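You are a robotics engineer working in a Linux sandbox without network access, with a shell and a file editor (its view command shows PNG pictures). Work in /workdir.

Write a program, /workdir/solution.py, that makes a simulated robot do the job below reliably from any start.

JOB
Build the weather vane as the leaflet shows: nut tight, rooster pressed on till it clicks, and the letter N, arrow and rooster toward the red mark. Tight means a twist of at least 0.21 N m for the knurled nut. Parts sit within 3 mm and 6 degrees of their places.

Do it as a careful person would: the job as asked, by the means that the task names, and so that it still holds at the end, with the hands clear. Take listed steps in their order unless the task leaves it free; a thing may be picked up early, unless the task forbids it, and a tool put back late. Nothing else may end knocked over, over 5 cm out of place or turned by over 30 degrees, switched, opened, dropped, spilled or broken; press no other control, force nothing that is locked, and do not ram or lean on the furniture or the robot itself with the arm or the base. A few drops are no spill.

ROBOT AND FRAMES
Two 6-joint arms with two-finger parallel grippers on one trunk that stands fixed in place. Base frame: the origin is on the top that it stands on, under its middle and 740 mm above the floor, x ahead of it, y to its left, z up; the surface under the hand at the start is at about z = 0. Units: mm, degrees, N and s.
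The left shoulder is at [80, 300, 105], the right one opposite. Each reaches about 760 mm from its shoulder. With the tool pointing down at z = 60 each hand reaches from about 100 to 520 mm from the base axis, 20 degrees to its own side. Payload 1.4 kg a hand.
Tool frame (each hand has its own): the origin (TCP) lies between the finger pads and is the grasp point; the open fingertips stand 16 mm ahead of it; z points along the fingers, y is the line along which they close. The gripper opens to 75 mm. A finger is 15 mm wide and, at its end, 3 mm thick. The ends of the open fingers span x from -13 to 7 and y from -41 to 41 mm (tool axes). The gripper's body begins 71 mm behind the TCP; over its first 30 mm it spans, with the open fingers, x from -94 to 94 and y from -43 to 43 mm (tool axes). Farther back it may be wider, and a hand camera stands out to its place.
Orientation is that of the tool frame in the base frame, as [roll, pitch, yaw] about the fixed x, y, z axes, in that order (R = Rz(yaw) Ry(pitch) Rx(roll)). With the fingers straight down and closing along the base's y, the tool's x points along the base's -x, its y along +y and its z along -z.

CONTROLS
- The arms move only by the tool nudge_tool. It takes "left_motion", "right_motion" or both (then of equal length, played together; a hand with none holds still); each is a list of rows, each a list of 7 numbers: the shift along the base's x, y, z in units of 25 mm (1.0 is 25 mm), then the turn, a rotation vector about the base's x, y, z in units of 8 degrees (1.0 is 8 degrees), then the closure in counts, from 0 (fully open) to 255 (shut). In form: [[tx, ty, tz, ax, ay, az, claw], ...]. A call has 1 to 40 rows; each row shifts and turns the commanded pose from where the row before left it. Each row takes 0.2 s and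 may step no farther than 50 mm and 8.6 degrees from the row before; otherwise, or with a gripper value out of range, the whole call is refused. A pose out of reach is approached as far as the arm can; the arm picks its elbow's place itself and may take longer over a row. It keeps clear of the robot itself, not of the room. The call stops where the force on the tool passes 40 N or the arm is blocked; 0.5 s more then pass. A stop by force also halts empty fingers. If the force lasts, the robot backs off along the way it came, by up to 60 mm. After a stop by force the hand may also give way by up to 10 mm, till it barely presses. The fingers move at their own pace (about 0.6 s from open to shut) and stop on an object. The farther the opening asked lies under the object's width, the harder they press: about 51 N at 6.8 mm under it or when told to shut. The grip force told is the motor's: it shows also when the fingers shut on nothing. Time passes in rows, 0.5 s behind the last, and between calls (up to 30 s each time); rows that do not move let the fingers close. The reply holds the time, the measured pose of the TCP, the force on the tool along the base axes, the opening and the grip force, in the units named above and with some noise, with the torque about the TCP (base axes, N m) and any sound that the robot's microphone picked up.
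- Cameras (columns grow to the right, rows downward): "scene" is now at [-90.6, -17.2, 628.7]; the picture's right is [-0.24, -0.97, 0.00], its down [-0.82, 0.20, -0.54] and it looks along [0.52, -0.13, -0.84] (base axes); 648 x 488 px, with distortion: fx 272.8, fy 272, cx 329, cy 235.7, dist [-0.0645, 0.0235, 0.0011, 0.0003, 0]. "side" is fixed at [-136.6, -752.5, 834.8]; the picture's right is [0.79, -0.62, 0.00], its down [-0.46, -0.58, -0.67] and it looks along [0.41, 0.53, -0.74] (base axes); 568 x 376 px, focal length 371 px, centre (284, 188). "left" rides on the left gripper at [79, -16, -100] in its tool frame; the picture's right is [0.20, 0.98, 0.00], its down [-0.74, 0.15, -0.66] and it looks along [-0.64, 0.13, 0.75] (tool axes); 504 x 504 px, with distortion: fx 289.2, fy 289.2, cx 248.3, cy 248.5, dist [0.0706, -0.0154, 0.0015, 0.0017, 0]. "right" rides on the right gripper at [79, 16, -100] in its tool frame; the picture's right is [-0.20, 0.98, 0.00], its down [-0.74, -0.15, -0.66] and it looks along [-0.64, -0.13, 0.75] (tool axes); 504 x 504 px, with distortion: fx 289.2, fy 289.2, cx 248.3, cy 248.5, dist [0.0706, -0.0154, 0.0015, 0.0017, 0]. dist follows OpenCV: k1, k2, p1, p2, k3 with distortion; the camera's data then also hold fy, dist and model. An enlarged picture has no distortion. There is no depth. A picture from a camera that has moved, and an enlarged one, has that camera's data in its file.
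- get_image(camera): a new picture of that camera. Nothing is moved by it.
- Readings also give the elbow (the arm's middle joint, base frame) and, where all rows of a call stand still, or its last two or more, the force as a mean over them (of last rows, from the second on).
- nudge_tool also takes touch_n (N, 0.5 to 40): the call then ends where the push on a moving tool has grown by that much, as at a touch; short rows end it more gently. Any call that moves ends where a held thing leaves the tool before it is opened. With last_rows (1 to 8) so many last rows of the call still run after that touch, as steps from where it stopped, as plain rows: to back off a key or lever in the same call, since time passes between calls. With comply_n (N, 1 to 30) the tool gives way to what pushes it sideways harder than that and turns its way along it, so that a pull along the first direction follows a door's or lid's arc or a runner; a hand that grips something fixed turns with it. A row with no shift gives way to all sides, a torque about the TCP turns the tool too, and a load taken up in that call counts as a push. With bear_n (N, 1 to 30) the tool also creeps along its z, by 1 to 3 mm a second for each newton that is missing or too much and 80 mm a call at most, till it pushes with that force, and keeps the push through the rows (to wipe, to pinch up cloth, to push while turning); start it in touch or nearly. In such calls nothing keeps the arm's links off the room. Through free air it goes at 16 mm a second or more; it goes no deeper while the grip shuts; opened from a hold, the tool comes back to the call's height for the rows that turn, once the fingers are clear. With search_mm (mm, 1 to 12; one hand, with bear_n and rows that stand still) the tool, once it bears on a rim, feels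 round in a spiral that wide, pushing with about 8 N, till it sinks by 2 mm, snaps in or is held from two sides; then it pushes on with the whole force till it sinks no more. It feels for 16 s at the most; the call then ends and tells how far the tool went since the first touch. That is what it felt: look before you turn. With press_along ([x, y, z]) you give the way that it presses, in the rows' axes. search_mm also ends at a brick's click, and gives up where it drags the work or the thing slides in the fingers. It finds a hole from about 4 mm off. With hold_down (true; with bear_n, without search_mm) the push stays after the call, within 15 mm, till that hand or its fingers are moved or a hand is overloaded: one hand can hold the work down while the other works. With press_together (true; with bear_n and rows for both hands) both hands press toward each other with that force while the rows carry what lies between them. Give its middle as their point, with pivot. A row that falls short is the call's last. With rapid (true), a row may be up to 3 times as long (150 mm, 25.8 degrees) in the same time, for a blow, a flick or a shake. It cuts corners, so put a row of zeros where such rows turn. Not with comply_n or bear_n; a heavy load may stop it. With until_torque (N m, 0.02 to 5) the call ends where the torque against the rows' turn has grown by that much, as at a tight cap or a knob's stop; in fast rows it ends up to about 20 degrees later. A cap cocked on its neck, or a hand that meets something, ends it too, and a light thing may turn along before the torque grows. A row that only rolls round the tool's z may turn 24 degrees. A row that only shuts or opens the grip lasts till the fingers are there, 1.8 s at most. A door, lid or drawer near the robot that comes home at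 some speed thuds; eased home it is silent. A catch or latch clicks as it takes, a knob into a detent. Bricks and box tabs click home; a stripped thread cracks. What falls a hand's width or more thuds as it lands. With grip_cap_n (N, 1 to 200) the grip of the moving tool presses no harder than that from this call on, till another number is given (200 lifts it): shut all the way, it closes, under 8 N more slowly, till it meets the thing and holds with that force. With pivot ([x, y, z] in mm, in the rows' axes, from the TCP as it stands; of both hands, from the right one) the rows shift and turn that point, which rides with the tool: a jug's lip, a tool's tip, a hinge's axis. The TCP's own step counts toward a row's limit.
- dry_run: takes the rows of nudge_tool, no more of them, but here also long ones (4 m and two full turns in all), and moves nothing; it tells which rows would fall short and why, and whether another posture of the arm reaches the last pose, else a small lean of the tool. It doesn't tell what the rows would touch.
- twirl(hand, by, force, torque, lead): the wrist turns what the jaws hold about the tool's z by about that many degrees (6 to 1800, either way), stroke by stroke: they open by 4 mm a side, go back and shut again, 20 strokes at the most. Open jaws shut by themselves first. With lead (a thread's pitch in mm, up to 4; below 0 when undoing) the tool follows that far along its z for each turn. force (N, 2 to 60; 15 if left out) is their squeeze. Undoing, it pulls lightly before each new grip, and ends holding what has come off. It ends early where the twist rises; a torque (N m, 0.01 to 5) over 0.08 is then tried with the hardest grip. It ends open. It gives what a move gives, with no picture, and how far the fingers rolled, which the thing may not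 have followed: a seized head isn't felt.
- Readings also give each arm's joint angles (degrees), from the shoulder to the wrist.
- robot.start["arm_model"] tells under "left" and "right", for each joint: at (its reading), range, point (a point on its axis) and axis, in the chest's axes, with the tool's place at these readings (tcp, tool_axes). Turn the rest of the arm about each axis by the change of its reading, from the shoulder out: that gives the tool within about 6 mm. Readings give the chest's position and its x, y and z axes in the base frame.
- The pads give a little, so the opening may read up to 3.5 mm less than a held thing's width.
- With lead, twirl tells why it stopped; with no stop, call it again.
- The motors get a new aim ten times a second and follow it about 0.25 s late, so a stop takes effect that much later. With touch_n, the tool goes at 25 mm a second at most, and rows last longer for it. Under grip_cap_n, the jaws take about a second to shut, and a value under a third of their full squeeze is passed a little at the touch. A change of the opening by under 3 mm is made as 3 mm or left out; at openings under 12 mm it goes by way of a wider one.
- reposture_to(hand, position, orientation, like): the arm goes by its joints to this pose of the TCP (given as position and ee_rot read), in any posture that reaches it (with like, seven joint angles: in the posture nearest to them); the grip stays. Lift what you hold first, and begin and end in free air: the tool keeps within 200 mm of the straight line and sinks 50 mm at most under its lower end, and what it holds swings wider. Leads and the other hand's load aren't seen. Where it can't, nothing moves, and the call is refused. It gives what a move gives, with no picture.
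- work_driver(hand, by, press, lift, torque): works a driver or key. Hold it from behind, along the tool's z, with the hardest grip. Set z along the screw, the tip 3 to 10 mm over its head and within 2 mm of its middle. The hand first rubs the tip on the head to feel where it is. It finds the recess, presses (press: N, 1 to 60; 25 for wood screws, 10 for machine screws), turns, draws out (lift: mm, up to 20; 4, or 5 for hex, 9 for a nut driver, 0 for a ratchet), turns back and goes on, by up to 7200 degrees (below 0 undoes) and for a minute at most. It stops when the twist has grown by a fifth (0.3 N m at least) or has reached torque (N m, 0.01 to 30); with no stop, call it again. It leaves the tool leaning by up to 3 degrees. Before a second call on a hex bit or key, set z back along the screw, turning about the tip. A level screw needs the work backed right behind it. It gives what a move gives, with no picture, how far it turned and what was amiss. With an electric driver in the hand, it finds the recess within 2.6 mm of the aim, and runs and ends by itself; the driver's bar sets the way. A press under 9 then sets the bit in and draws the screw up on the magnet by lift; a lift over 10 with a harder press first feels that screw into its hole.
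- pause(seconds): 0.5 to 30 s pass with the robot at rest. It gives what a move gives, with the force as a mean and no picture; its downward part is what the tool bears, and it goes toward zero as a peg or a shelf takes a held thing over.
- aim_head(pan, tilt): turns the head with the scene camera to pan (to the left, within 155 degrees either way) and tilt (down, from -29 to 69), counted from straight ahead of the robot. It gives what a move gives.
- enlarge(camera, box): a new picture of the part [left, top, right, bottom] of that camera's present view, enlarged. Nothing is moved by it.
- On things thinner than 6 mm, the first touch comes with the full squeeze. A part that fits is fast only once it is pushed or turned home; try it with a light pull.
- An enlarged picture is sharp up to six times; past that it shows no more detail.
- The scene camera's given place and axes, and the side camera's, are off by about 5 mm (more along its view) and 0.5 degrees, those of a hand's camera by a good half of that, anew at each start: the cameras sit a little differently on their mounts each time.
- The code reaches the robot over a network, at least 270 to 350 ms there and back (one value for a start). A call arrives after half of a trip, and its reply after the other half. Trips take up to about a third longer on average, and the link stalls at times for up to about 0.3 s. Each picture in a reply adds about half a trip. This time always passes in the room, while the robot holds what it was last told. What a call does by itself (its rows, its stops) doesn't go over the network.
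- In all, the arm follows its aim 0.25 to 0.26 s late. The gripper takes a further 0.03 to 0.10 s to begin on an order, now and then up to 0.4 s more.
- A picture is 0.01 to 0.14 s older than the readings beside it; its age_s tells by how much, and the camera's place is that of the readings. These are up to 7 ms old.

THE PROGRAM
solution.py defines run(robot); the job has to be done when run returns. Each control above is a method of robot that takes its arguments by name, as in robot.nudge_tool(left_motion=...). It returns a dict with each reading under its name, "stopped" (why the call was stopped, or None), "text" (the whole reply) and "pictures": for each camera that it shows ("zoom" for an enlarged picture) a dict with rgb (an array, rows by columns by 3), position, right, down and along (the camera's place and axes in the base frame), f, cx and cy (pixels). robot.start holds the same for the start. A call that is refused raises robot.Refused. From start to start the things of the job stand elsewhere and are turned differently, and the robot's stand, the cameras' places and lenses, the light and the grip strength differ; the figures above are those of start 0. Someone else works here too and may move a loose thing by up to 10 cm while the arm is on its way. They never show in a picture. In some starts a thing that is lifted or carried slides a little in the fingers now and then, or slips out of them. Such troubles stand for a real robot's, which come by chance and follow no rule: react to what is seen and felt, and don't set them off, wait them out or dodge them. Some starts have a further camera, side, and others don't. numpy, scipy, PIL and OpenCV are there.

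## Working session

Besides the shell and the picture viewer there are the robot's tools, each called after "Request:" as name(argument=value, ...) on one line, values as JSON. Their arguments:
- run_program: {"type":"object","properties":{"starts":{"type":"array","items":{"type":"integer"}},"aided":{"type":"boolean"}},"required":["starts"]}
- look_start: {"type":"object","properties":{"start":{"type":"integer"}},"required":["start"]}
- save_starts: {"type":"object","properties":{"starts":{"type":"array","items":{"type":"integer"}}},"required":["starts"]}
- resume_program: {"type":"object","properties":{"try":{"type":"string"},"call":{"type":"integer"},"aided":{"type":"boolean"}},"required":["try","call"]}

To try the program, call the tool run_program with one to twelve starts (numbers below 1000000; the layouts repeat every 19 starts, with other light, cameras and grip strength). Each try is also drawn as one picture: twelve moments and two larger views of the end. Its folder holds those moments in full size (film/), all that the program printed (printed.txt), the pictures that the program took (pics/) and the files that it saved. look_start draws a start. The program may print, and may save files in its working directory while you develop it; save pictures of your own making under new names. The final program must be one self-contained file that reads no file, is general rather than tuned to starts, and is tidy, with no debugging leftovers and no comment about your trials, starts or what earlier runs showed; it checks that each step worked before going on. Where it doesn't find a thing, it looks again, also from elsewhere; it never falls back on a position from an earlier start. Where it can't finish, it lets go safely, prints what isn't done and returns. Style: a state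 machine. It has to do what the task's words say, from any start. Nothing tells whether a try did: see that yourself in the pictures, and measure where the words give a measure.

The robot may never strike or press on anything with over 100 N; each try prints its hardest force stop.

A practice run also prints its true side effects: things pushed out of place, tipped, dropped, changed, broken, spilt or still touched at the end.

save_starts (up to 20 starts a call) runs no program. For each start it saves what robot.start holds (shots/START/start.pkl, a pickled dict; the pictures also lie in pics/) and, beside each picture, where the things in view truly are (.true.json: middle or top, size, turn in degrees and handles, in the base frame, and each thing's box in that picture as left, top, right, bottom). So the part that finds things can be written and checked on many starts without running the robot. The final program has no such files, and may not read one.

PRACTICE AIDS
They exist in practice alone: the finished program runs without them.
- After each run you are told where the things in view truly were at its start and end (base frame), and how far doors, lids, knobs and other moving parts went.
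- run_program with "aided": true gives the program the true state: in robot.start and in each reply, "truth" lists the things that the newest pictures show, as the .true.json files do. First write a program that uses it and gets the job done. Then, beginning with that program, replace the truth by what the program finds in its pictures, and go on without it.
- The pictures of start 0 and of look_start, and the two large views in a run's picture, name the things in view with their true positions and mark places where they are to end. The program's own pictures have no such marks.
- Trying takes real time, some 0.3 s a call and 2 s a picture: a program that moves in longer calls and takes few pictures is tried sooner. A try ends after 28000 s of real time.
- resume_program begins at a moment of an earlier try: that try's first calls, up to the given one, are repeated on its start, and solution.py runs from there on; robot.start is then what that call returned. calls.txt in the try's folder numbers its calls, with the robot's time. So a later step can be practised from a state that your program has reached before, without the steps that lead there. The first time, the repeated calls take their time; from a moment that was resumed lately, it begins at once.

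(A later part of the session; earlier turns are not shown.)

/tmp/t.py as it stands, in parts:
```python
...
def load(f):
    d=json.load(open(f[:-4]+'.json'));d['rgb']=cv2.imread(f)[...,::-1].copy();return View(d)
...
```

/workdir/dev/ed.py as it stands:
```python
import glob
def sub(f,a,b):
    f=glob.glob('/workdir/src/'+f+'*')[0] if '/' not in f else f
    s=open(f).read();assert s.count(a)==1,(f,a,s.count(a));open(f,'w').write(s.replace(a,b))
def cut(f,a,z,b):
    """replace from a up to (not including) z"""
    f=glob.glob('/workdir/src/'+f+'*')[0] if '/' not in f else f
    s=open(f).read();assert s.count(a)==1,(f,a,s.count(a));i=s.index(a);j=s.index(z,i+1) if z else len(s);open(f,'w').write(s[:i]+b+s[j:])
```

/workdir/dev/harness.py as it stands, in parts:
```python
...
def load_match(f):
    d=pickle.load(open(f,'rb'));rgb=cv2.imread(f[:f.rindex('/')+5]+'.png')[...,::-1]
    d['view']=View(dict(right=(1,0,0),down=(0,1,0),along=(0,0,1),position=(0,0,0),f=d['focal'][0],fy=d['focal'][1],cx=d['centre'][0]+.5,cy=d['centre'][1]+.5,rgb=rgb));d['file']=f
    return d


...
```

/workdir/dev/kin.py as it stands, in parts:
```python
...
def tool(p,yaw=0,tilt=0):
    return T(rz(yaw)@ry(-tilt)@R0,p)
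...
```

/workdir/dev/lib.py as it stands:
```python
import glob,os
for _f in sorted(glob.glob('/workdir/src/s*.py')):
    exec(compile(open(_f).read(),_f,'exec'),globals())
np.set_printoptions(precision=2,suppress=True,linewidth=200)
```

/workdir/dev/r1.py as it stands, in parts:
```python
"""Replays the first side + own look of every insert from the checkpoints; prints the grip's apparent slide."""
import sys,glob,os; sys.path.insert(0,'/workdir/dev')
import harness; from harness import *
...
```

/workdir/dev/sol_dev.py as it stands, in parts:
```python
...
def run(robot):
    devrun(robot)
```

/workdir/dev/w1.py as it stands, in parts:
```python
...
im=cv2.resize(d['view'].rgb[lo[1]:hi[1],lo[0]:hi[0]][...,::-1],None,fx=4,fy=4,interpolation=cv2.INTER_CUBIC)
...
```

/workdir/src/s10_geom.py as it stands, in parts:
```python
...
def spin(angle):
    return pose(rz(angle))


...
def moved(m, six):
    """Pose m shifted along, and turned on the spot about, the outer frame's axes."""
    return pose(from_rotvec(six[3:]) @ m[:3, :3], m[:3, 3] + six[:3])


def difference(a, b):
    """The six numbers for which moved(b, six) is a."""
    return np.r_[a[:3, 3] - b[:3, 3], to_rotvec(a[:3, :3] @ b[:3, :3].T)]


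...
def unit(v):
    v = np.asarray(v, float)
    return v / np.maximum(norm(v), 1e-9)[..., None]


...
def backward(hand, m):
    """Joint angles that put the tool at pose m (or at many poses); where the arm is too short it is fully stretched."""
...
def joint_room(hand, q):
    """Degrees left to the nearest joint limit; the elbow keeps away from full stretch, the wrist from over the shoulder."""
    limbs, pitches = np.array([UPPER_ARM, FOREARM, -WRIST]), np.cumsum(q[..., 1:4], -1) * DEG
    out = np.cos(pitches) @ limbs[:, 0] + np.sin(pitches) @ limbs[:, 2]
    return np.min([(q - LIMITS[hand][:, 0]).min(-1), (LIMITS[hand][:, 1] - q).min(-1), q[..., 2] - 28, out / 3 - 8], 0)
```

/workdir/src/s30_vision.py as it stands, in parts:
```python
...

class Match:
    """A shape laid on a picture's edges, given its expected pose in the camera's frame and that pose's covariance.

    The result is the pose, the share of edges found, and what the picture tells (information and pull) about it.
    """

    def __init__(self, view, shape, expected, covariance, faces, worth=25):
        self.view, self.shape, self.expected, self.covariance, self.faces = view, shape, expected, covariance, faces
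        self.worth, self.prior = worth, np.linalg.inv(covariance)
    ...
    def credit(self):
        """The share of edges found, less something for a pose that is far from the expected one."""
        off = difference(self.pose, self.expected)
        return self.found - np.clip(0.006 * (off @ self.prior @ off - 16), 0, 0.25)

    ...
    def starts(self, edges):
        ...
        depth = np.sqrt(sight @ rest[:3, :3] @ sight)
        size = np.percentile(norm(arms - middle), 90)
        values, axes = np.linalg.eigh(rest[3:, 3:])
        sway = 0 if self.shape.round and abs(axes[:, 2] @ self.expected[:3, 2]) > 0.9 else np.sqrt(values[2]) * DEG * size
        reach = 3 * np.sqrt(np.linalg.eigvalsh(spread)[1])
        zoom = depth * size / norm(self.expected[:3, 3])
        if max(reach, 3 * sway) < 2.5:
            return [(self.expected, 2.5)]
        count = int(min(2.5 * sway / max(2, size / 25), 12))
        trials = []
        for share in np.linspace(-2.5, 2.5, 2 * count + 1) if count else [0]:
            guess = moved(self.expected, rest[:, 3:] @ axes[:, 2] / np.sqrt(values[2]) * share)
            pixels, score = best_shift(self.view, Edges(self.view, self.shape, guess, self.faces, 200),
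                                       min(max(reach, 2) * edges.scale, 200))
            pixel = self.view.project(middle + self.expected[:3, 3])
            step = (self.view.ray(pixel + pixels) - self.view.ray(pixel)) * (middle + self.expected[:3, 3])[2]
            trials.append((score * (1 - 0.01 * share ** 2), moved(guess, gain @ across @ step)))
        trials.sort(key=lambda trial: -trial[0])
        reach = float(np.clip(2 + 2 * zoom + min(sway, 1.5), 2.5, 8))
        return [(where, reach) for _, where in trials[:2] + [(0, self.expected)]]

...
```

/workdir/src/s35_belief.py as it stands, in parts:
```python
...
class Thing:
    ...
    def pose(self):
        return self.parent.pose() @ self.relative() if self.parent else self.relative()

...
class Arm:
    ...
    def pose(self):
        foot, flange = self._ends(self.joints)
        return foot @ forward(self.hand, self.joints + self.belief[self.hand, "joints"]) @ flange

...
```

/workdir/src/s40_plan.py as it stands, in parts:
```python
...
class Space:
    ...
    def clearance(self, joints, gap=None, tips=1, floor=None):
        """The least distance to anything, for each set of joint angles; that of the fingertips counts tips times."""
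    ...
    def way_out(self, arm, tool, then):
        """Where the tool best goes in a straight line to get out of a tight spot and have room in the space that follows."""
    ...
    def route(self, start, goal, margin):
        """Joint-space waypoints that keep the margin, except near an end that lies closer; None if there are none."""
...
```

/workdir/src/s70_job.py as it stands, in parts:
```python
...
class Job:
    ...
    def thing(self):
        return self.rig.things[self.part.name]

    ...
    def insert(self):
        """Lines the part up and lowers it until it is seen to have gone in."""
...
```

```bash
cd /workdir && cat > /tmp/t3.py <<'EOF'
import sys,glob,os; sys.path.insert(0,'/workdir/dev')
import harness; from harness import *
np.set_printoptions(suppress=True,linewidth=200)
out={}; t0=time.process_time()
for f in sorted(glob.glob('/workdir/runs/0[45][80]_*/m/*.pkl')):
    if int(os.path.basename(f)[:4])>260 and 'holder' not in f: continue
    d=pickle.load(open(f,'rb'))
    if d['name']=='other' or np.sqrt(np.diag(d['covariance']))[:3].max()<(7 if d['name']!='holder' else 3): continue
    if d['name']=='holder' and int(os.path.basename(f)[:4])>330: continue
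    d=load_match(f); t=time.process_time(); m=Match(d['view'],SHAPES[d['name']],d['expected'],d['covariance'],d['faces'].astype(float))
    out[f]=(d['name'],m.found,m.credit(),m.pose,time.process_time()-t)
pickle.dump(out,open(sys.argv[1],'wb')); print(len(out),time.process_time()-t0)
EOF
cat > /tmp/t4.py <<'EOF'
import pickle,sys,numpy as np
a,b=(pickle.load(open(f,'rb')) for f in sys.argv[1:3])
for name in sorted({v[0] for v in a.values()}):
    ks=[k for k in a if a[k][0]==name]; fa,fb=(np.array([x[k][1] for k in ks]) for x in (a,b))
    print('%-10s n%4d mean %.3f -> %.3f  <0.55: %d -> %d  better %d worse %d  cpu %.2f -> %.2f'%(name,len(ks),fa.mean(),fb.mean(),(fa<.55).sum(),(fb<.55).sum(),(fb>fa+.05).sum(),(fb<fa-.05).sum(),np.mean([a[k][4] for k in ks]),np.mean([b[k][4] for k in ks])))
if len(sys.argv)>3:
    for k in a:
        if b[k][1]<a[k][1]-.05 or a[k][0]=='base' and b[k][1]<.55: print(k[14:],'%.2f %.2f'%(a[k][1],b[k][1]))
EOF
python3 /tmp/t3.py /tmp/old.pkl
cat > /tmp/e.py <<'EOF'
import sys; sys.path.insert(0,'/workdir/dev')
from ed import *
cut('s30','        count = int(min(2.5 * sway / max(2, size / 25), 12))','            pixels, score = best_shift','''        turn, dolly = rest[:, 3:] @ axes[:, 2] / np.sqrt(values[2]), rest[:, :3] @ sight / depth
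        trials, pace = [], max(2, size / 25)
        for shares in itertools.product(deviations(sway / pace, 12), deviations(zoom / pace, 3)):
            guess = moved(self.expected, np.c_[turn, dolly] @ shares)
''')
sub('s30','score * (1 - 0.01 * share ** 2)','score * (1 - 0.01 * np.dot(shares, shares))')
sub('s30','''class Match:''','''def deviations(density, most):
    """Multiples of a standard deviation that are worth trying, so many to each, and at most so many to either side."""
    count = int(min(2.5 * density, most))
    return np.linspace(-2.5, 2.5, 2 * count + 1) if count else [0]


class Match:''')
EOF
python3 /tmp/e.py; python3 /tmp/t3.py /tmp/new.pkl; python3 /tmp/t4.py /tmp/old.pkl /tmp/new.pkl v | head -70
```

```text
571 77.149662431
571 96.40297008099999
S          n   3 mean 0.705 -> 0.705  <0.55: 0 -> 0  better 0 worse 0  cpu 0.12 -> 0.15
arrow      n  35 mean 0.693 -> 0.693  <0.55: 9 -> 9  better 0 worse 0  cpu 0.17 -> 0.18
base       n 101 mean 0.606 -> 0.647  <0.55: 30 -> 15  better 15 worse 1  cpu 0.17 -> 0.26
cross      n  30 mean 0.812 -> 0.812  <0.55: 0 -> 0  better 0 worse 0  cpu 0.16 -> 0.23
holder     n 207 mean 0.728 -> 0.730  <0.55: 9 -> 8  better 3 worse 1  cpu 0.15 -> 0.18
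large ball n  35 mean 0.781 -> 0.781  <0.55: 6 -> 6  better 0 worse 0  cpu 0.07 -> 0.09
mast       n   2 mean 0.585 -> 0.585  <0.55: 0 -> 0  better 0 worse 0  cpu 0.16 -> 0.30
nut        n  37 mean 0.637 -> 0.637  <0.55: 13 -> 13  better 0 worse 0  cpu 0.06 -> 0.06
sleeve     n  95 mean 0.438 -> 0.439  <0.55: 69 -> 69  better 1 worse 0  cpu 0.06 -> 0.07
small ball n  26 mean 0.799 -> 0.799  <0.55: 2 -> 2  better 0 worse 0  cpu 0.06 -> 0.07
048_start139/m/0066_holder.pkl 0.72 0.64
050_start150/m/0044_base.pkl 0.44 0.44
050_start150/m/0046_base.pkl 0.33 0.33
050_start150/m/0080_base.pkl 0.44 0.44
050_start150/m/0084_base.pkl 0.25 0.25
050_start150/m/0118_base.pkl 0.43 0.43
050_start150/m/0120_base.pkl 0.53 0.53
050_start150/m/0156_base.pkl 0.44 0.44
050_start150/m/0158_base.pkl 0.53 0.53
050_start150/m/0160_base.pkl 0.29 0.29
050_start150/m/0194_base.pkl 0.45 0.45
050_start150/m/0196_base.pkl 0.43 0.43
050_start150/m/0232_base.pkl 0.48 0.48
050_start150/m/0234_base.pkl 0.46 0.46
050_start151/m/0005_base.pkl 0.52 0.52
050_start155/m/0040_base.pkl 0.65 0.56
050_start156/m/0059_base.pkl 0.55 0.55
```

```bash
cd /workdir && cat > /tmp/t5.py <<'EOF'
import sys,glob,os; sys.path.insert(0,'/workdir/dev')
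import harness; from harness import *
np.set_printoptions(suppress=True,linewidth=200)
for n in (42,44,46,48,50):
    d=load_match('/workdir/runs/050_start150/m/%04d_base.pkl'%n); S=SHAPES['base']; F=d['faces'].astype(float)
    best=None
    for k in (1,2,4):
        m=Match(d['view'],S,d['expected'],d['covariance']*k,F); off=difference(m.pose,d['expected'])
        print(n,k,'%.2f'%m.found,off.round(1),'maha2 %.0f'%(off@np.linalg.solve(d['covariance'],off)))
    ray=unit(d['expected'][:3,3])
    for z in (10,20,30):
        m=Match(d['view'],S,moved(d['expected'],np.r_[ray*z,0,0,0]),d['covariance']*2,F); off=difference(m.pose,d['expected'])
        print('   z',z,'%.2f'%m.found,off.round(1),'maha2 %.0f'%(off@np.linalg.solve(d['covariance'],off)))
EOF
python3 /tmp/t5.py
```

```text
42 1 0.74 [15.7 -4.5  8.   2.7 -0.7 -1. ] maha2 12
42 2 0.74 [15.7 -4.5  8.   2.7 -0.7 -1. ] maha2 12
42 4 0.47 [15.6 -3.1  1.1  2.4  2.  -1.2] maha2 6
   z 10 0.73 [15.7 -4.5  8.1  2.7 -0.7 -1.1] maha2 12
   z 20 0.75 [15.7 -4.6  8.1  2.7 -0.7 -1. ] maha2 12
   z 30 0.62 [15.7 -4.4  7.   3.  -0.3 -1.2] maha2 13
44 1 0.44 [ 7.1  1.8 -9.6  0.6  0.2 -4.1] maha2 17
44 2 0.44 [ 7.   1.9 -9.9  0.7  0.1 -4.1] maha2 17
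44 4 0.51 [  7.8   3.3 -13.5   1.4  -1.3  -4.7] maha2 38
   z 10 0.53 [ 6.5  0.9 -6.5  0.  -1.3 -5.1] maha2 29
   z 20 0.52 [  8.3   3.  -12.9   1.3  -0.9  -4.5] maha2 32
   z 30 0.46 [  8.1   2.7 -12.4   1.3  -0.1  -4. ] maha2 22
46 1 0.33 [ 13.3 -10.4   3.1   0.5   3.2   0.3] maha2 2
46 2 0.33 [ 13.4 -10.4   2.9   0.5   3.3   0.3] maha2 2
46 4 0.32 [ 13.3 -10.3   2.8   0.5   3.2   0.3] maha2 2
   z 10 0.59 [ 15.5 -10.2   5.2   3.2  -0.3  -1.2] maha2 14
   z 20 0.58 [ 15.5 -10.2   5.2   3.2  -0.3  -1.2] maha2 14
   z 30 0.58 [ 15.5 -10.3   5.3   3.2  -0.3  -1.2] maha2 14
48 1 0.74 [10.5  2.9 16.5  2.1  0.   0.9] maha2 9
48 2 0.73 [10.5  2.9 16.4  2.1  0.   0.9] maha2 9
48 4 0.73 [10.5  2.8 16.4  2.1  0.   0.9] maha2 9
   z 10 0.74 [10.5  2.8 16.4  2.1  0.   0.9] maha2 9
   z 20 0.74 [10.5  2.8 16.5  2.1  0.   0.9] maha2 9
   z 30 0.74 [10.5  2.8 16.5  2.1  0.   0.9] maha2 9
50 1 0.71 [15.9 -3.1  9.5  2.6 -0.6 -1.1] maha2 12
50 2 0.68 [15.9 -3.1  9.5  2.6 -0.6 -1.1] maha2 13
50 4 0.70 [15.9 -3.1  9.5  2.7 -0.7 -1.1] maha2 13
   z 10 0.68 [15.9 -3.   9.2  2.6 -0.6 -1.2] maha2 13
   z 20 0.68 [15.9 -3.1  9.5  2.6 -0.6 -1.1] maha2 13
   z 30 0.71 [15.9 -3.1  9.5  2.6 -0.7 -1.1] maha2 13
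```

```bash
cd /workdir && for s in 147 152 157 149 156; do echo "--- $s"; grep -B7 "TROUBLE" runs/050_start$s/log.txt | grep -E "@|TROUBLE|PLAN" | cut -c1-135 | head -16; done; echo; grep -B8 "TROUBLE pick rooster" runs/050_start150/log.txt | grep -E "@|TROUBLE|PLAN" | cut -c1-135
```

```text
--- 147
 @68 rooster found 0.59 n178 off[-2.3 0.9 -0.3 -0.7 1.8 -5.9] sd[0.7 1. 1.4 1.5 2. 1.6] cpu0.1
 @68 S found 0.60 n391 off[-0.5 0.4 -1.3 0.2 -0. -0.1] sd[0.6 1. 1.5 0.8 0.6 0.6] cpu0.0
 @68 N found 0.71 n359 off[-0.6 0.7 -1.4 -0.1 0.2 -0.2] sd[0.5 0.8 1.2 0.7 0.4 0.5] cpu0.0
 @68 W found 0.64 n400 off[-0.2 0.3 -0.7 -0.1 -0.1 -0.2] sd[0.5 0.8 1. 0.5 0.4 0.4] cpu0.0
 @68 E found 0.78 n129 off[ 0.6 -0.6 0.6 -0. 0.4 0.1] sd[0.5 0.7 0.8 0.9 1. 0.5] cpu0.0
 @68 mast found 0.54 n397 off[-0.4 0.8 -1.1 -0.3 -0.1 0.2] sd[0.4 0.6 0.8 0.5 1.1 0.4] cpu0.1
 @68 mast found 0.59 n303 off[-0.2 1. -1.4 -0. 1.1 0.3] sd[3.9 1.4 4. 1.3 4. 1.4] cpu0.1
!! TROUBLE pick mast call 68 Trouble('the mast is not where it was')
 @83 rooster found 0.60 n236 off[-2.7 1.9 -1.5 -0.6 -0.3 -1.6] sd[0.5 0.8 1.4 0.4 0.3 0.4] cpu0.0
 @83 S found 0.51 n383 off[-0.7 1. -1.9 -0. -0.2 -0. ] sd[0.6 0.9 1.5 0.6 0.4 0.4] cpu0.0
 @83 N found 0.65 n354 off[-0.4 0.7 -1.3 -0.3 -0.1 -0. ] sd[0.5 0.8 1.3 0.5 0.3 0.4] cpu0.0
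 @83 W found 0.78 n383 off[ 0.2 0.1 -0.2 0. -0.2 -0.2] sd[0.5 0.7 0.9 0.3 0.3 0.3] cpu0.0
 @83 E found 0.70 n281 off[ 0.5 -0.2 0.4 0.3 -0. -0.1] sd[0.5 0.6 0.7 0.3 0.3 0.3] cpu0.0
 @83 mast found 0.55 n374 off[-0.5 0.6 -1.2 -0.4 0.1 0.1] sd[0.3 0.5 0.8 0.3 0.6 0.3] cpu0.0
 @83 mast found 0.54 n276 off[-0.6 0.7 -1.5 -1.2 -2.7 -0.8] sd[3.9 1.4 4. 1.3 3.9 1.4] cpu0.1
!! TROUBLE pick mast call 83 Trouble('the mast is not where it was')
--- 152
 @52 rooster found 0.72 n113 off[ 0.3 0.2 -0.2 0.2 -0.1 -0.8] sd[0.6 0.8 1.3 1.5 2. 1.5] cpu0.1
 @52 S found 0.60 n391 off[-0.4 0.2 -1.3 1.2 0.9 -0.7] sd[0.7 0.9 1.4 1.5 2. 1.5] cpu0.1
 @52 N found 0.71 n353 off[-0.3 0.4 -1. -0.6 -0. -0.1] sd[0.5 0.7 1.1 0.7 0.4 0.4] cpu0.0
 @52 W found 0.76 n404 off[-0.1 -0. -0.1 -0.3 0.1 0.2] sd[0.4 0.7 0.9 0.5 0.3 0.4] cpu0.0
 @52 E found 0.88 n272 off[ 0.1 -0.2 0.3 0.1 0.1 0.1] sd[0.5 0.6 0.7 0.4 0.5 0.4] cpu0.0
 @52 mast found 0.54 n397 off[-0.1 0.7 -0.9 -0.2 -0.1 -0. ] sd[0.3 0.5 0.8 0.5 0.8 0.3] cpu0.1
 @52 mast found 0.55 n398 off[-0.1 1.1 -2. 0.2 0.1 0. ] sd[3.9 1.4 4. 1.3 3.9 1.4] cpu0.1
!! TROUBLE pick mast call 52 Trouble('the mast is not where it was')
 @245 W found 0.82 n338 off[-0.1 -0.1 -0.1 -0.1 -0.1 -0. ] sd[0.2 0.3 1. 0.3 0.2 0.2] cpu0.0
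 @245 E found 0.51 n149 off[-0.1 -0. -0.1 0. -0.2 -0. ] sd[0.2 0.3 1.2 0.3 0.3 0.3] cpu0.0
 @245 N found 0.94 n395 off[-0.1 0.2 -0.7 0.1 -0.1 -0. ] sd[0.2 0.3 0.8 0.3 0.2 0.2] cpu0.0
!! TROUBLE pick N call 249 Trouble('the N slipped out of the fingers')
 @655 rooster found 0.87 n238 off[-0.6 0.1 -2.3 0.2 0.3 -0.4] sd[0.9 0.8 1.3 1.5 0.8 0.7] cpu0.2
PLAN rooster right tilt 48 w 8 cost 0.0 turn 0 skew None -> arrow final [339. -95. 251.]
!! TROUBLE carry rooster call 657 Trouble('the rooster slipped out of the fingers')
--- 157
 @62 holder found 0.90 n60 off[ 0.4 0.2 -0.3 0.2 0.1 -0.2] sd[0.7 0.7 0.7 0.2 0.3 0.2] cpu0.1
 @62 rooster found 0.65 n252 off[ 0.3 -0.6 0.2 0.5 0.4 -0.2] sd[0.7 0.6 0.9 0.6 0.7 0.4] cpu0.0
 @62 W found 0.97 n16 off[-0.3 0.2 -0. -0.2 0. 0.1] sd[0.5 0.5 0.6 0.7 0.7 0.4] cpu0.0
 @62 E found 0.93 n93 off[ 0.3 -0.5 0.7 -0.1 0.7 0.4] sd[0.4 0.6 0.6 0.7 0.9 0.7] cpu0.0
 @62 mast found 0.47 n385 off[-0.1 0.4 -0.8 0.1 0.5 0. ] sd[0.3 0.5 0.8 0.5 0.8 0.3] cpu0.1
 @62 mast found 0.51 n385 off[-0.2 1.2 -2.4 0.7 1.4 0.1] sd[3.9 1.5 4. 1.3 3.9 1.4] cpu0.1
!! TROUBLE pick mast call 62 Trouble('the mast is not where it was')
--- 149
 @90 sleeve found 0.98 n237 off[-0.9 2. 1.9 -0.4 0.2 0.3] sd[4.5 3.4 4.1 0.7 3.7 1.7] cpu0.1
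 @92 sleeve found 0.01 n237 off[-2.4 1.1 -0.6 0. -0. -0.1] sd[1.4 1.5 1.9 0.7 4. 0.5] cpu0.1
 @92 sleeve found 0.00 n237 off[-2.5 1. -0.9 -0. -1.7 -1.9] sd[4.2 1.7 4.4 1.4 5.6 1.1] cpu0.1
!! TROUBLE pick sleeve call 92 Trouble('the sleeve is not where it was')
 @607 small ball found 0.62 n29 off[ 0.3 0.3 3.5 0.6 -0. 0. ] sd[1.8 1.5 1.9 0.8 2. 1. ] cpu0.0
 @607 nut found 0.76 n54 off[ 1. 0.5 -3.9 -2.6 0. -0. ] sd[1.1 0.6 1.4 0.7 1.8 0.9] cpu0.0
 @607 arrow found 0.85 n342 off[ 0.7 0.3 -3.5 -0.5 -2.9 -0.7] sd[1.2 0.7 1.6 1.4 4. 1.9] cpu0.1
 @607 arrow found 0.85 n342 off[ 0.3 0.2 -4. -0.7 -2.7 -0.6] sd[ 1.7 3.7 2.3 4.6 16.1 7. ] cpu0.2
PLAN rooster left tilt 46 w 8 cost 1.7 turn 0 skew 0 -> arrow final [381. -0. 251.]
!! TROUBLE pick rooster call 607 Trouble('there is no clear way for the left arm')
--- 156
PLAN cross right tilt 38 w 24.8 cost 0.4 turn 90 skew 0 -> mast final [ 389. -293. 135.]
 @165 cross found 0.07 n500 off[ 5.3 -0.2 0.1 1.3 5. 0.1] sd[3.8 1.7 3.9 0.4 0.8 0.4] cpu0.1
 @165 cross found 0.08 n500 off[-1. 9.2 26.5 -1.6 3.1 1.7] sd[5.5 2. 5.5 1.2 4. 1.3] cpu0.1
!! TROUBLE pick cross call 165 Trouble('the cross is not where it was')

PLAN rooster right tilt 50 w 8 cost 0.4 turn 0 skew 0 -> arrow final [ 385. -103. 252.]
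 @902 holder found 0.84 n268 off[ 1.6 -0.1 3.4 0.3 0.4 0.1] sd[1.7 1.4 1.8 0.3 0.5 0.3] cpu0.1
 @902 rooster found 0.45 n450 off[-0.7 -0.3 0.3 0.7 -0.9 -1.3] sd[0.3 0.8 1.2 1. 0.4 0.3] cpu0.1
 @902 rooster found 0.52 n454 off[-0.9 -0.1 -0.1 0.6 -1.1 -1.6] sd[3.9 1.2 4.2 1.6 3.9 1. ] cpu0.2
!! TROUBLE pick rooster call 902 Trouble('the rooster is not where it was')
```

```bash
cd /workdir && cat dev/w1.py | head -30; python3 - <<'EOF'
import subprocess,cv2,numpy as np
ims=[]
for f in ('050_start147/m/0068_mast.pkl','050_start152/m/0052_mast.pkl','050_start157/m/0062_mast.pkl'):
    subprocess.run(['python3','dev/w1.py','runs/'+f]); im=cv2.imread('v/a.png'); print(im.shape); ims.append(cv2.resize(im,None,fx=1200/im.shape[0],fy=1200/im.shape[0],interpolation=cv2.INTER_AREA))
cv2.imwrite('v/b.png',np.hstack(ims)); print(np.hstack(ims).shape)
EOF
```

```text
import sys; sys.path.insert(0,'/workdir/dev')
from harness import *
f=sys.argv[1]
d=load_match(f); print({k:(v if np.size(v)<3 else np.shape(v)) for k,v in d.items() if k not in('view',)})
name=f.split('_')[-1][:-4]
m=Match(d['view'],SHAPES[name],d['expected'],d['covariance'],d['faces'])
print(m.found,m.count,m.credit())
e=Edges(d['view'],SHAPES[name],m.pose,d['faces']); e.search(max(3,1.2*e.scale))
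close=np.abs(e.offsets)<max(1.2,0.4*e.scale); ok=(e.strength*close).max(1)>0.25
print('scale',e.scale,'outer',e.outer.sum(),ok[e.outer].mean(),'inner',(~e.outer).sum(),ok[~e.outer].mean())
lo=e.pixels.min(0).astype(int)-15; hi=e.pixels.max(0).astype(int)+15; lo=np.maximum(lo,0)
im=cv2.resize(d['view'].rgb[lo[1]:hi[1],lo[0]:hi[0]][...,::-1],None,fx=4,fy=4,interpolation=cv2.INTER_CUBIC)
for p,o,k in zip(e.pixels,e.outer,ok):
    cv2.circle(im,tuple(((p-lo+.5)*4).astype(int)),3 if o else 2,((0,200,0) if k else (0,0,255)) if o else ((255,200,0) if k else (255,0,255)),-1)
cv2.imwrite('/workdir/v/a.png',im)
{'focal': array([320.7, 320.7]), 'centre': array([254.6, 265. ]), 'name': 'mast', 'expected': (4, 4), 'covariance': (6, 6), 'faces': (1756, 3, 3), 'pose': (4, 4), 'found': 0.5885529157667386, 'file': 'runs/050_start147/m/0068_mast.pkl'}
0.5885529157667386 303 0.5885529157667386
scale 2.2880830051322 outer 281 0.4483985765124555 inner 116 0.5775862068965517
{'focal': array([316.5, 316.5]), 'centre': array([252.4, 261.5]), 'name': 'mast', 'expected': (4, 4), 'covariance': (6, 6), 'faces': (1722, 3, 3), 'pose': (4, 4), 'found': 0.5454545454545454, 'file': 'runs/050_start152/m/0052_mast.pkl'}
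0.5454545454545454 398 0.5454545454545454
scale 2.193437462221133 outer 281 0.5266903914590747 inner 116 0.8362068965517241
{'focal': array([323.5, 323.5]), 'centre': array([248.3, 267.3]), 'name': 'mast', 'expected': (4, 4), 'covariance': (6, 6), 'faces': (1748, 3, 3), 'pose': (4, 4), 'found': 0.511849901250823, 'file': 'runs/050_start157/m/0062_mast.pkl'}
0.511849901250823 385 0.511849901250823
scale 2.2388414960694227 outer 269 0.483271375464684 inner 116 0.8189655172413793
(1472, 512, 3)
(1388, 508, 3)
(1456, 512, 3)
(1200, 1278, 3)
```

View /workdir/v/b.png

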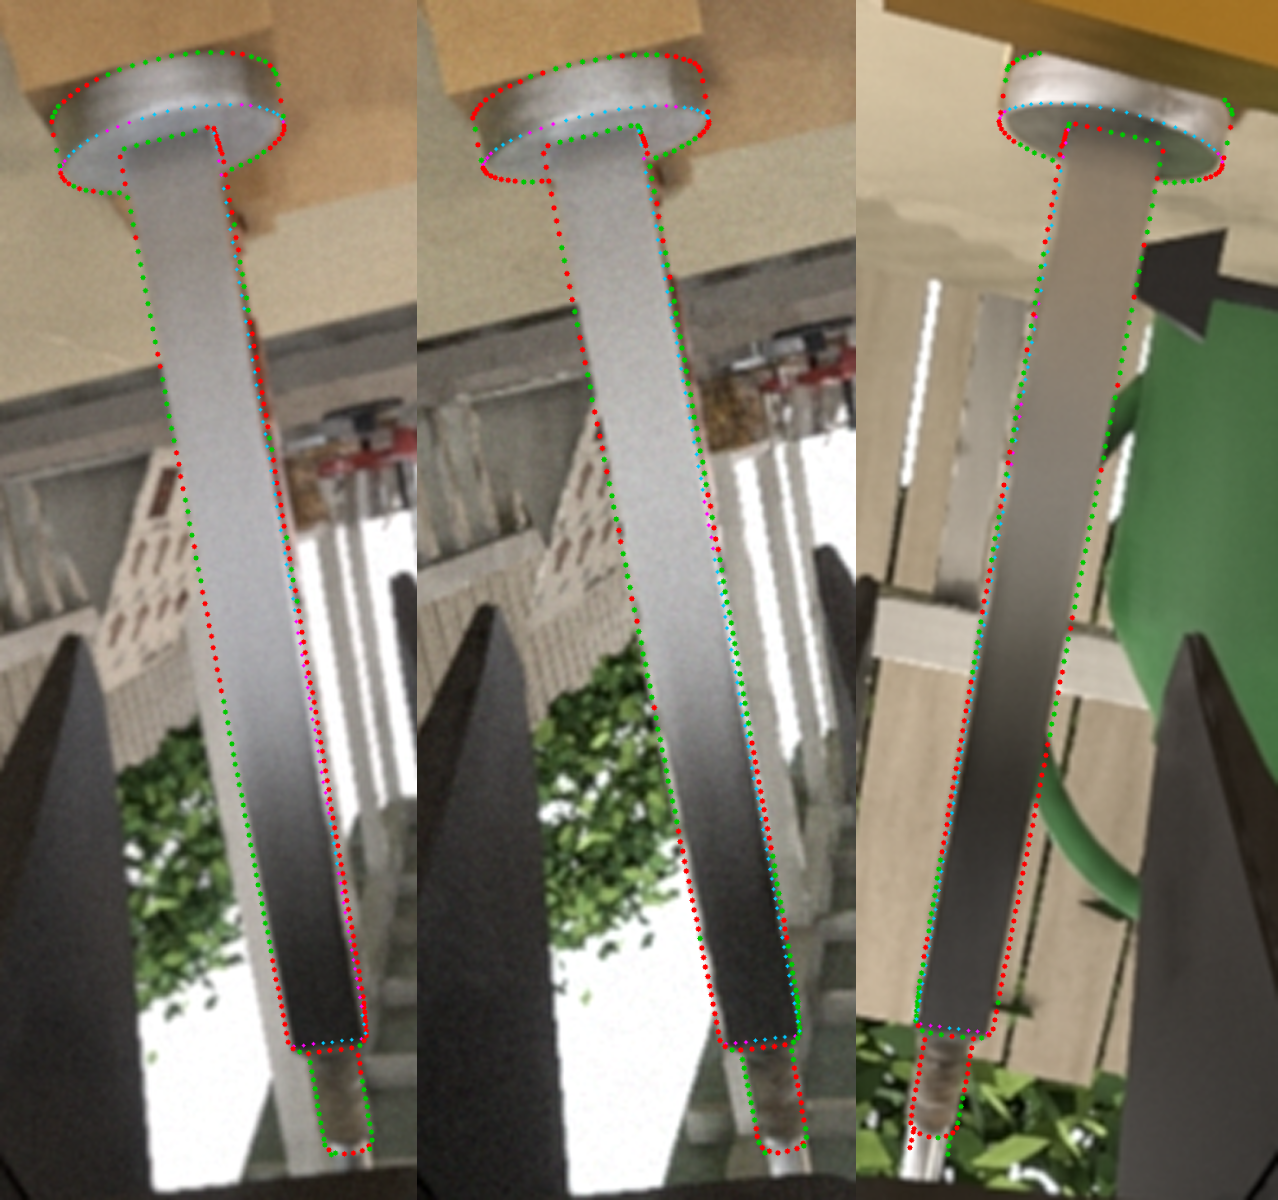

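```bash
cd /workdir && sed -n 1,95p src/s30_vision.py; grep -A14 "TROUBLE pick rooster" runs/050_start149/log.txt | cut -c1-170; grep -B12 "TROUBLE pick rooster" runs/050_start149/log.txt | grep "^#" | cut -c1-170; nproc
```

```text
# ---------------------------------------------------------------- matching shapes to pictures

class View:
    """One picture, free of distortion, with the camera's pose as the robot gives it."""

    def __init__(self, picture):
        self.given = pose(np.array([picture[axis] for axis in ("right", "down", "along")]).T, picture["position"])
        left, _, right = np.linalg.svd(self.given[:3, :3])
        self.given[:3, :3] = left @ right
        self.focal = np.array([picture["f"], picture.get("fy", picture["f"])])
        self.centre = np.array([picture["cx"], picture["cy"]]) - 0.5
        self.rgb = np.ascontiguousarray(picture["rgb"])
        self.size = np.array(self.rgb.shape[1::-1])
        self.valid = np.ones(self.rgb.shape[:2], np.uint8)
        if "dist" in picture:
            matrix = np.r_[np.c_[np.diag(self.focal), self.centre], [(0, 0, 1)]]
            maps = cv2.initUndistortRectifyMap(matrix, np.array(picture["dist"], float), None, matrix,
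                                               tuple(self.size), cv2.CV_32FC1)
            self.rgb = cv2.remap(self.rgb, *maps, cv2.INTER_CUBIC, borderMode=cv2.BORDER_REPLICATE)
            self.valid = cv2.erode(cv2.remap(self.valid, *maps, cv2.INTER_NEAREST), np.ones((7, 7), np.uint8))
        self._slopes = {}

    def slopes(self, blur):
        """Gradients along columns and rows of the three colours, on a scale that favours dark tones."""
        if blur not in self._slopes:
            tone = cv2.GaussianBlur(np.log(self.rgb.astype(np.float32) + 40), (0, 0), blur)
            self._slopes[blur] = [cv2.Sobel(tone, -1, *axis, ksize=3, scale=blur / 8) for axis in ((1, 0), (0, 1))]
        return self._slopes[blur]

    def responses(self, stride):
        """For twelve directions, how much each pixel (of every stride) looks like an edge across that direction."""
        if ("responses", stride) not in self._slopes:
            gx, gy = (slope[::stride, ::stride] for slope in self.slopes(1.0 if stride == 1 else 0.75 * stride))
            xx, xy, yy = dot(gx, gx), dot(gx, gy), dot(gy, gy)
            maps = []
            for c, s in rz(np.arange(12) * 15)[:, :2, 0].astype(np.float32):
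                across = np.maximum(c * c * xx + 2 * c * s * xy + s * s * yy, 0)
                response = np.maximum(np.sqrt(across) - 1.5 * np.sqrt(np.maximum(xx + yy - across, 0)), 0)
                maps.append(response / (response + 0.06))
            self._slopes["responses", stride] = maps
        return self._slopes["responses", stride]

    def project(self, points):
        """Pixels of points given in the camera's frame."""
        return points[..., :2] / points[..., 2:] * self.focal + self.centre

    def ray(self, pixels):
        return np.concatenate([(pixels - self.centre) / self.focal, np.ones(np.shape(pixels)[:-1] + (1,))], -1)

    def shows(self, pixels, border=3):
        inside = ((pixels > border) & (pixels < self.size - 1 - border)).all(-1)
        x, y = np.moveaxis(np.where(inside[..., None], pixels, 0).astype(int), -1, 0)
        return inside & (self.valid[y, x] > 0)


def sample(image, pixels):
    pixels = pixels.astype(np.float32)
    return cv2.remap(image, pixels[..., 0], pixels[..., 1], cv2.INTER_LINEAR)


class Edges:
    """The edges of one shape that a view should show; poses and faces are given in the camera's frame."""

    def __init__(self, view, shape, where, faces, most=500):
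        self.view = view
        points, normals, colours, outer = shape.outline_from(inverse(where)[:3, 3])
        seen = carry(where, points)
        keep = np.flatnonzero(seen[:, 2] > 20)
        keep = keep[view.shows(view.project(seen[keep]))]
        if len(keep) > 2 * most:
            keep = np.random.default_rng(0).choice(keep, 2 * most, replace=False)
        keep = keep[~hidden(seen[keep], carry(where, shape.faces))][:most if len(keep) == 2 * most else None]
        count = len(keep)
        keep = keep[~hidden(seen[keep], faces)]
        self.unhidden = len(keep) / max(count, 1)
        self.points, self.colours, self.outer = points[keep], colours[keep], outer[keep]
        self.pixels = view.project(seen[keep])
        self.normals = unit((normals[keep] @ where[:3, :3].T)[:, :2] / view.focal)
        self.scale = view.focal[0] / np.median(seen[keep, 2]) if len(keep) else 1.0  # pixels to the mm
        self.dark = self.outer & (self.colours == BLACK)

    def search(self, reach):
        """Finds, along each edge point's normal, where the picture has edges of that direction."""
        blur = 1.0 if reach < 9 else 1.5
        steps = np.arange(-np.ceil(reach) - 1, np.ceil(reach) + 2)
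        line = self.pixels[:, None] + self.normals[:, None] * steps[:, None]
        tangent = self.normals[:, None, ::-1] * (1, -1)
        gx, gy = (sum(sample(slope, line + k * tangent) for k in (-1.5, 0, 1.5)) / 3 for slope in self.view.slopes(blur))
        nx, ny = self.normals.T[:, :, None, None]
        rise = gx * nx + gy * ny
        across, along = norm(rise), norm(gx * ny - gy * nx)
        before, here, after = across[:, :-2], across[:, 1:-1], across[:, 2:]
        peak = (here >= before) & (here > after) & (here > 2 * along[:, 1:-1])
        self.strength = peak * here ** 3 / (here ** 3 + 0.022 ** 3) * (0.5 + here / (here + 0.15))
        self.strength[self.dark[:, None] & (rise[:, 1:-1].sum(-1) < 0)] *= 0.3
!! TROUBLE pick rooster call 607 Trouble('there is no clear way for the left arm')
== recover rooster call 607 t1278 real2879
#608 t1303.5 r n2 d[ 2.4 -2.5 -1.7 -0.2 -0.1 0.4] c0 -> p[256.0, -460.7, 291.3] F[0.7, 0.8, 1.1] M[0.0, 0.02, 0.01] gap74.5/0 
#609 t1304.6 l n1 d[ 1.3 1.2 -1. 0.2 0. 0.6] c255 -> p[411.2, -83.6, 243.7] F[-0.6, 2.4, -1.1] M[-0.02, 0.0, -0.02] gap0.0/38 
== choose rooster call 609 t1305 real2900
== offer_arrow rooster call 609 t1305 real2900
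HEADING arrow -141.9 call 609
HEADING arrow -141.9 call 609
== pick rooster call 609 t1305 real2903
PLAN rooster left tilt 48 w 8 cost 2.7 turn 0 skew -4 -> arrow final [381. -0. 251.]
#610 t1313.0 l n5 d[-39.6 1.4 14.1 -0.1 0.3 0. ] c255 -> p[371.9, -82.0, 257.5] F[1.7, -3.5, 1.8] M[0.02, 0.01, -0.05] gap0.0/39 
#611 t1321.6 l n39 d[ -22.6 347.1 -141.6 -28.3 18.6 78.9] c126 -> p[348.0, 265.2, 113.9] F[-2.1, 1.6, -1.3] M[-0.09, 0.04, -0.01] gap38.1/0 
 @612 holder found 0.78 n219 off[ 1.6 -0.1 1.9 -0.1 0.8 0.9] sd[1.9 1.4 1.9 0.3 0.5 0.3] cpu0.1
 @612 holder found 0.76 n219 off[ 1.5 -0.2 2.1 -0.1 0.9 1. ] sd[4.4 1.6 4.4 1.1 4. 1.1] cpu0.1
 @612 rooster found 0.77 n306 off[-0.5 -0. -0.9 0.6 0.9 -2.4] sd[0.4 0.7 1.2 0.9 0.4 0.3] cpu0.0
#603 t1267.6 l n3 d[-0.3 -7. 0.9 0.1 0.7 6.3] c255 -> p[302.0, -12.7, 241.5] F[1.4, -0.1, 0.9] M[0.0, -0.01, -0.01] gap0.0/38 
#604 t1268.6 l n1 d[-0. -0.7 1. 0.1 -0.1 0.3] c255 -> p[302.2, -13.7, 242.3] F[1.1, -0.1, 0.8] M[-0.02, 0.01, -0.05] gap0.0/38 
#605 t1276.2 l n34 d[122.5 -64.5 0.1 -3.3 6.4 110.7] c255 -> p[423.2, -79.7, 242.8] F[-0.9, 2.7, -1.1] M[-0.03, 0.0, 0.0] gap0.0/38 
#606 t1278.0 l n5 d[-13.9 -5.5 1.7 0.1 -0.6 -10. ] c255 -> p[410.7, -84.2, 243.2] F[1.7, -3.9, 1.4] M[0.01, -0.01, 0.04] gap0.0/38 
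2
```

```bash
cd /workdir && sed -n '/^class Space/,$p' src/s40_plan.py
```

```text
class Space:
    """The room as one arm meets it, with what its hand holds; the other arm may take any of the given postures.

    The other hand is given a wide berth, unless its fingers' gap is told.
    """

    def __init__(self, hand, gap, solids, postures=(), load=np.zeros((0, 4)), floor=0, other_gap=None):
        self.hand, self.gap, self.load, self.floor, self.solids = hand, gap, load, floor, list(solids) + STAND
        other = HANDS[hand == "right"]
        bodies = [balls + (0, 0, 0, 10) for balls in (*ARM_BALLS, COARSE_HAND)]
        if other_gap is not None:
            bodies[-1] = hand_balls(other, round(other_gap)) + (0, 0, 0, 3)
        self.other = np.vstack([np.zeros((0, 4))] + [
            place_balls(*link, balls) for joints in postures for link, balls in zip(links(other, joints), bodies)])

    def clearance(self, joints, gap=None, tips=1, floor=None):
        """The least distance to anything, for each set of joint angles; that of the fingertips counts tips times."""
        hand = np.vstack([hand_balls(self.hand, self.gap if gap is None else gap), self.load])
        upper, fore, wrist, tool = (place_balls(*link, balls) for link, balls in
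                                    zip(links(self.hand, np.atleast_2d(joints)), (*ARM_BALLS, hand)))
        balls = np.concatenate([upper[:, 2:], fore, wrist, tool], 1)
        centres, radii = balls[..., :3], balls[..., 3]
        least = centres[..., 2] - radii - (self.floor if floor is None else floor)
        low, high = centres.min((0, 1)), centres.max((0, 1))
        for solid in self.solids:
            if solid.near(low, high):
                least = np.minimum(least, solid.distance(centres) - radii)
        least[:, -len(hand):] *= np.where(hand[:, 2] > -15, tips, 1)
        least = least.min(1)
        for mine, theirs in ((balls, self.other[None]), (tool, upper)):
            if theirs.shape[1]:
                least = np.minimum(least, gaps(mine, theirs).min((1, 2)))
        return least

    def way_out(self, arm, tool, then):
        """Where the tool best goes in a straight line to get out of a tight spot and have room in the space that follows."""
        best, most = tool, -np.inf
        for direction in (-tool[:3, 2], unit(UP - tool[:3, 2]), UP, unit(UP + tool[:3, 0]), -tool[:3, 2] * (1, 1, 0)):
            poses = np.array([shift(*direction * mm) @ tool for mm in range(0, 140, 7)])
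            way = backward(self.hand, poses)
            clear, room = self.clearance(way, floor=0), arm.room(poses)
            usable = np.cumprod((clear > min(clear[0] - 1.5, 8)) & (room > min(room[0] - 0.01, 2.5)))
            clear = np.where(usable, np.minimum(np.minimum(clear, then.clearance(way)), 26), -np.inf)
            if clear.max() > most + 2:
                best, most = poses[clear.argmax()], clear.max()
            if most == 26:
                break
        return best

    def route(self, start, goal, margin):
        """Joint-space waypoints that keep the margin, except near an end that lies closer; None if there are none."""
        ends = np.minimum(self.clearance([start, goal]) - 1, margin)
        room = min(joint_room(self.hand, np.array([start, goal])).min() - 0.5, 5)

        def free(a, b):
            way = np.linspace(a, b, int(np.abs(b - a).max() / 2) + 2)
            need = np.minimum(*(end + 0.5 * np.abs(way - q).max(1) for end, q in zip(ends, (start, goal))))
            need = np.minimum(need, margin)
            return joint_room(self.hand, way).min() > room and all(
                (self.clearance(way[k::4]) >= need[k::4]).all() for k in (2, 0, 1, 3) if len(way) > k)

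        if free(start, goal):
            return [goal]
        random = np.random.default_rng(0)
        vias = start + (goal - start) * random.uniform(0.1, 0.9, (500, 1))
        vias += random.normal(size=(500, 6)) * random.uniform(3, 35, (500, 1))
        vias = vias[joint_room(self.hand, vias) > 6]
        costs = norm(vias - start) + norm(vias - goal) + links(self.hand, vias)[3][0][:, 2] / 4
        for via in vias[np.argsort(costs)][:250]:
            if self.clearance(via)[0] > margin and free(start, via) and free(via, goal):
                return [via, goal]
        low = np.maximum(LIMITS[self.hand][:, 0] + 6, np.minimum(start, goal) - 50)
        high = np.minimum(LIMITS[self.hand][:, 1] - 6, np.maximum(start, goal) + 50)
        trees = [[start]], [[goal]]
        for turn in range(1200):
            mine, theirs = trees[turn % 2], trees[1 - turn % 2]
            aim = random.uniform(low, high)
            branch = min(mine, key=lambda way: norm(way[-1] - aim))
            new = branch[-1] + (aim - branch[-1]) * min(1, random.uniform(6, 45) / norm(aim - branch[-1]))
            if not free(branch[-1], new):
                continue
            mine.append(branch + [new])
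            meeting = min(theirs, key=lambda way: norm(way[-1] - new))
            if free(new, meeting[-1]):
                way = (mine[-1] + meeting[::-1])[::1 if turn % 2 == 0 else -1]
                short = [0]
                while short[-1] < len(way) - 1:
                    short.append(next(k for k in range(len(way) - 1, short[-1], -1)
                                      if k == short[-1] + 1 or free(way[short[-1]], way[k])))
                return [way[k] for k in short[1:]]
        return None
```

```bash
cd /workdir && cat > /tmp/t6.py <<'EOF'
import sys,glob,os; sys.path.insert(0,'/workdir/dev')
import harness; from harness import *
np.set_printoptions(suppress=True,linewidth=200,precision=1)
job,name,n=pickle.load(open(glob.glob('/workdir/runs/050_start149/ck_0607_recover*')[0],'rb')); rig=job.rig; leg=job.leg; arm=leg.arm; thing=job.thing
where=thing.pose()@spin(leg.side[1])@leg.hold.tool@STANDOFF
space=rig.space(arm,leg.hold.opening)
out,before=rig.space(arm).way_out(arm,arm.pose(),space),space.way_out(arm,where,space)
ends=backward(arm.hand,np.array([out,before]))
print('out',difference(out,arm.pose()),'before',difference(before,where)); print(ends,joint_room(arm.hand,ends),space.clearance(ends)); print(LIMITS['left'].T)
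for m in (22,12,8):
    t=time.time(); print(m,space.route(*ends,m),time.time()-t)
EOF
python3 /tmp/t6.py
```

```text
out [-32.8   1.4  12.1   0.    0.    0. ] before [ -0.5 -10.2   9.6   0.    0.    0. ]
[[-64.8  18.3  78.1  32.1  56.3  33.4]
 [-21.3  12.8  98.8  87.   43.9 111.8]] [31.7  1. ] [27. 12.]
[[-173.  -88.    2.  -88.  -88. -118.]
 [ 148.  118.  175.   88.   88.  118.]]
22 None 9.750633478164673
12 None 10.625511646270752
8 [array([-25. , -12.6,  64.7,  34.2,  48.5,  72. ]), array([-32.9, -24.7, 109.7,  73.5,  64.5,  79.3]), array([-21.3,  12.8,  98.8,  87. ,  43.9, 111.8])] 1.5743012428283691
```

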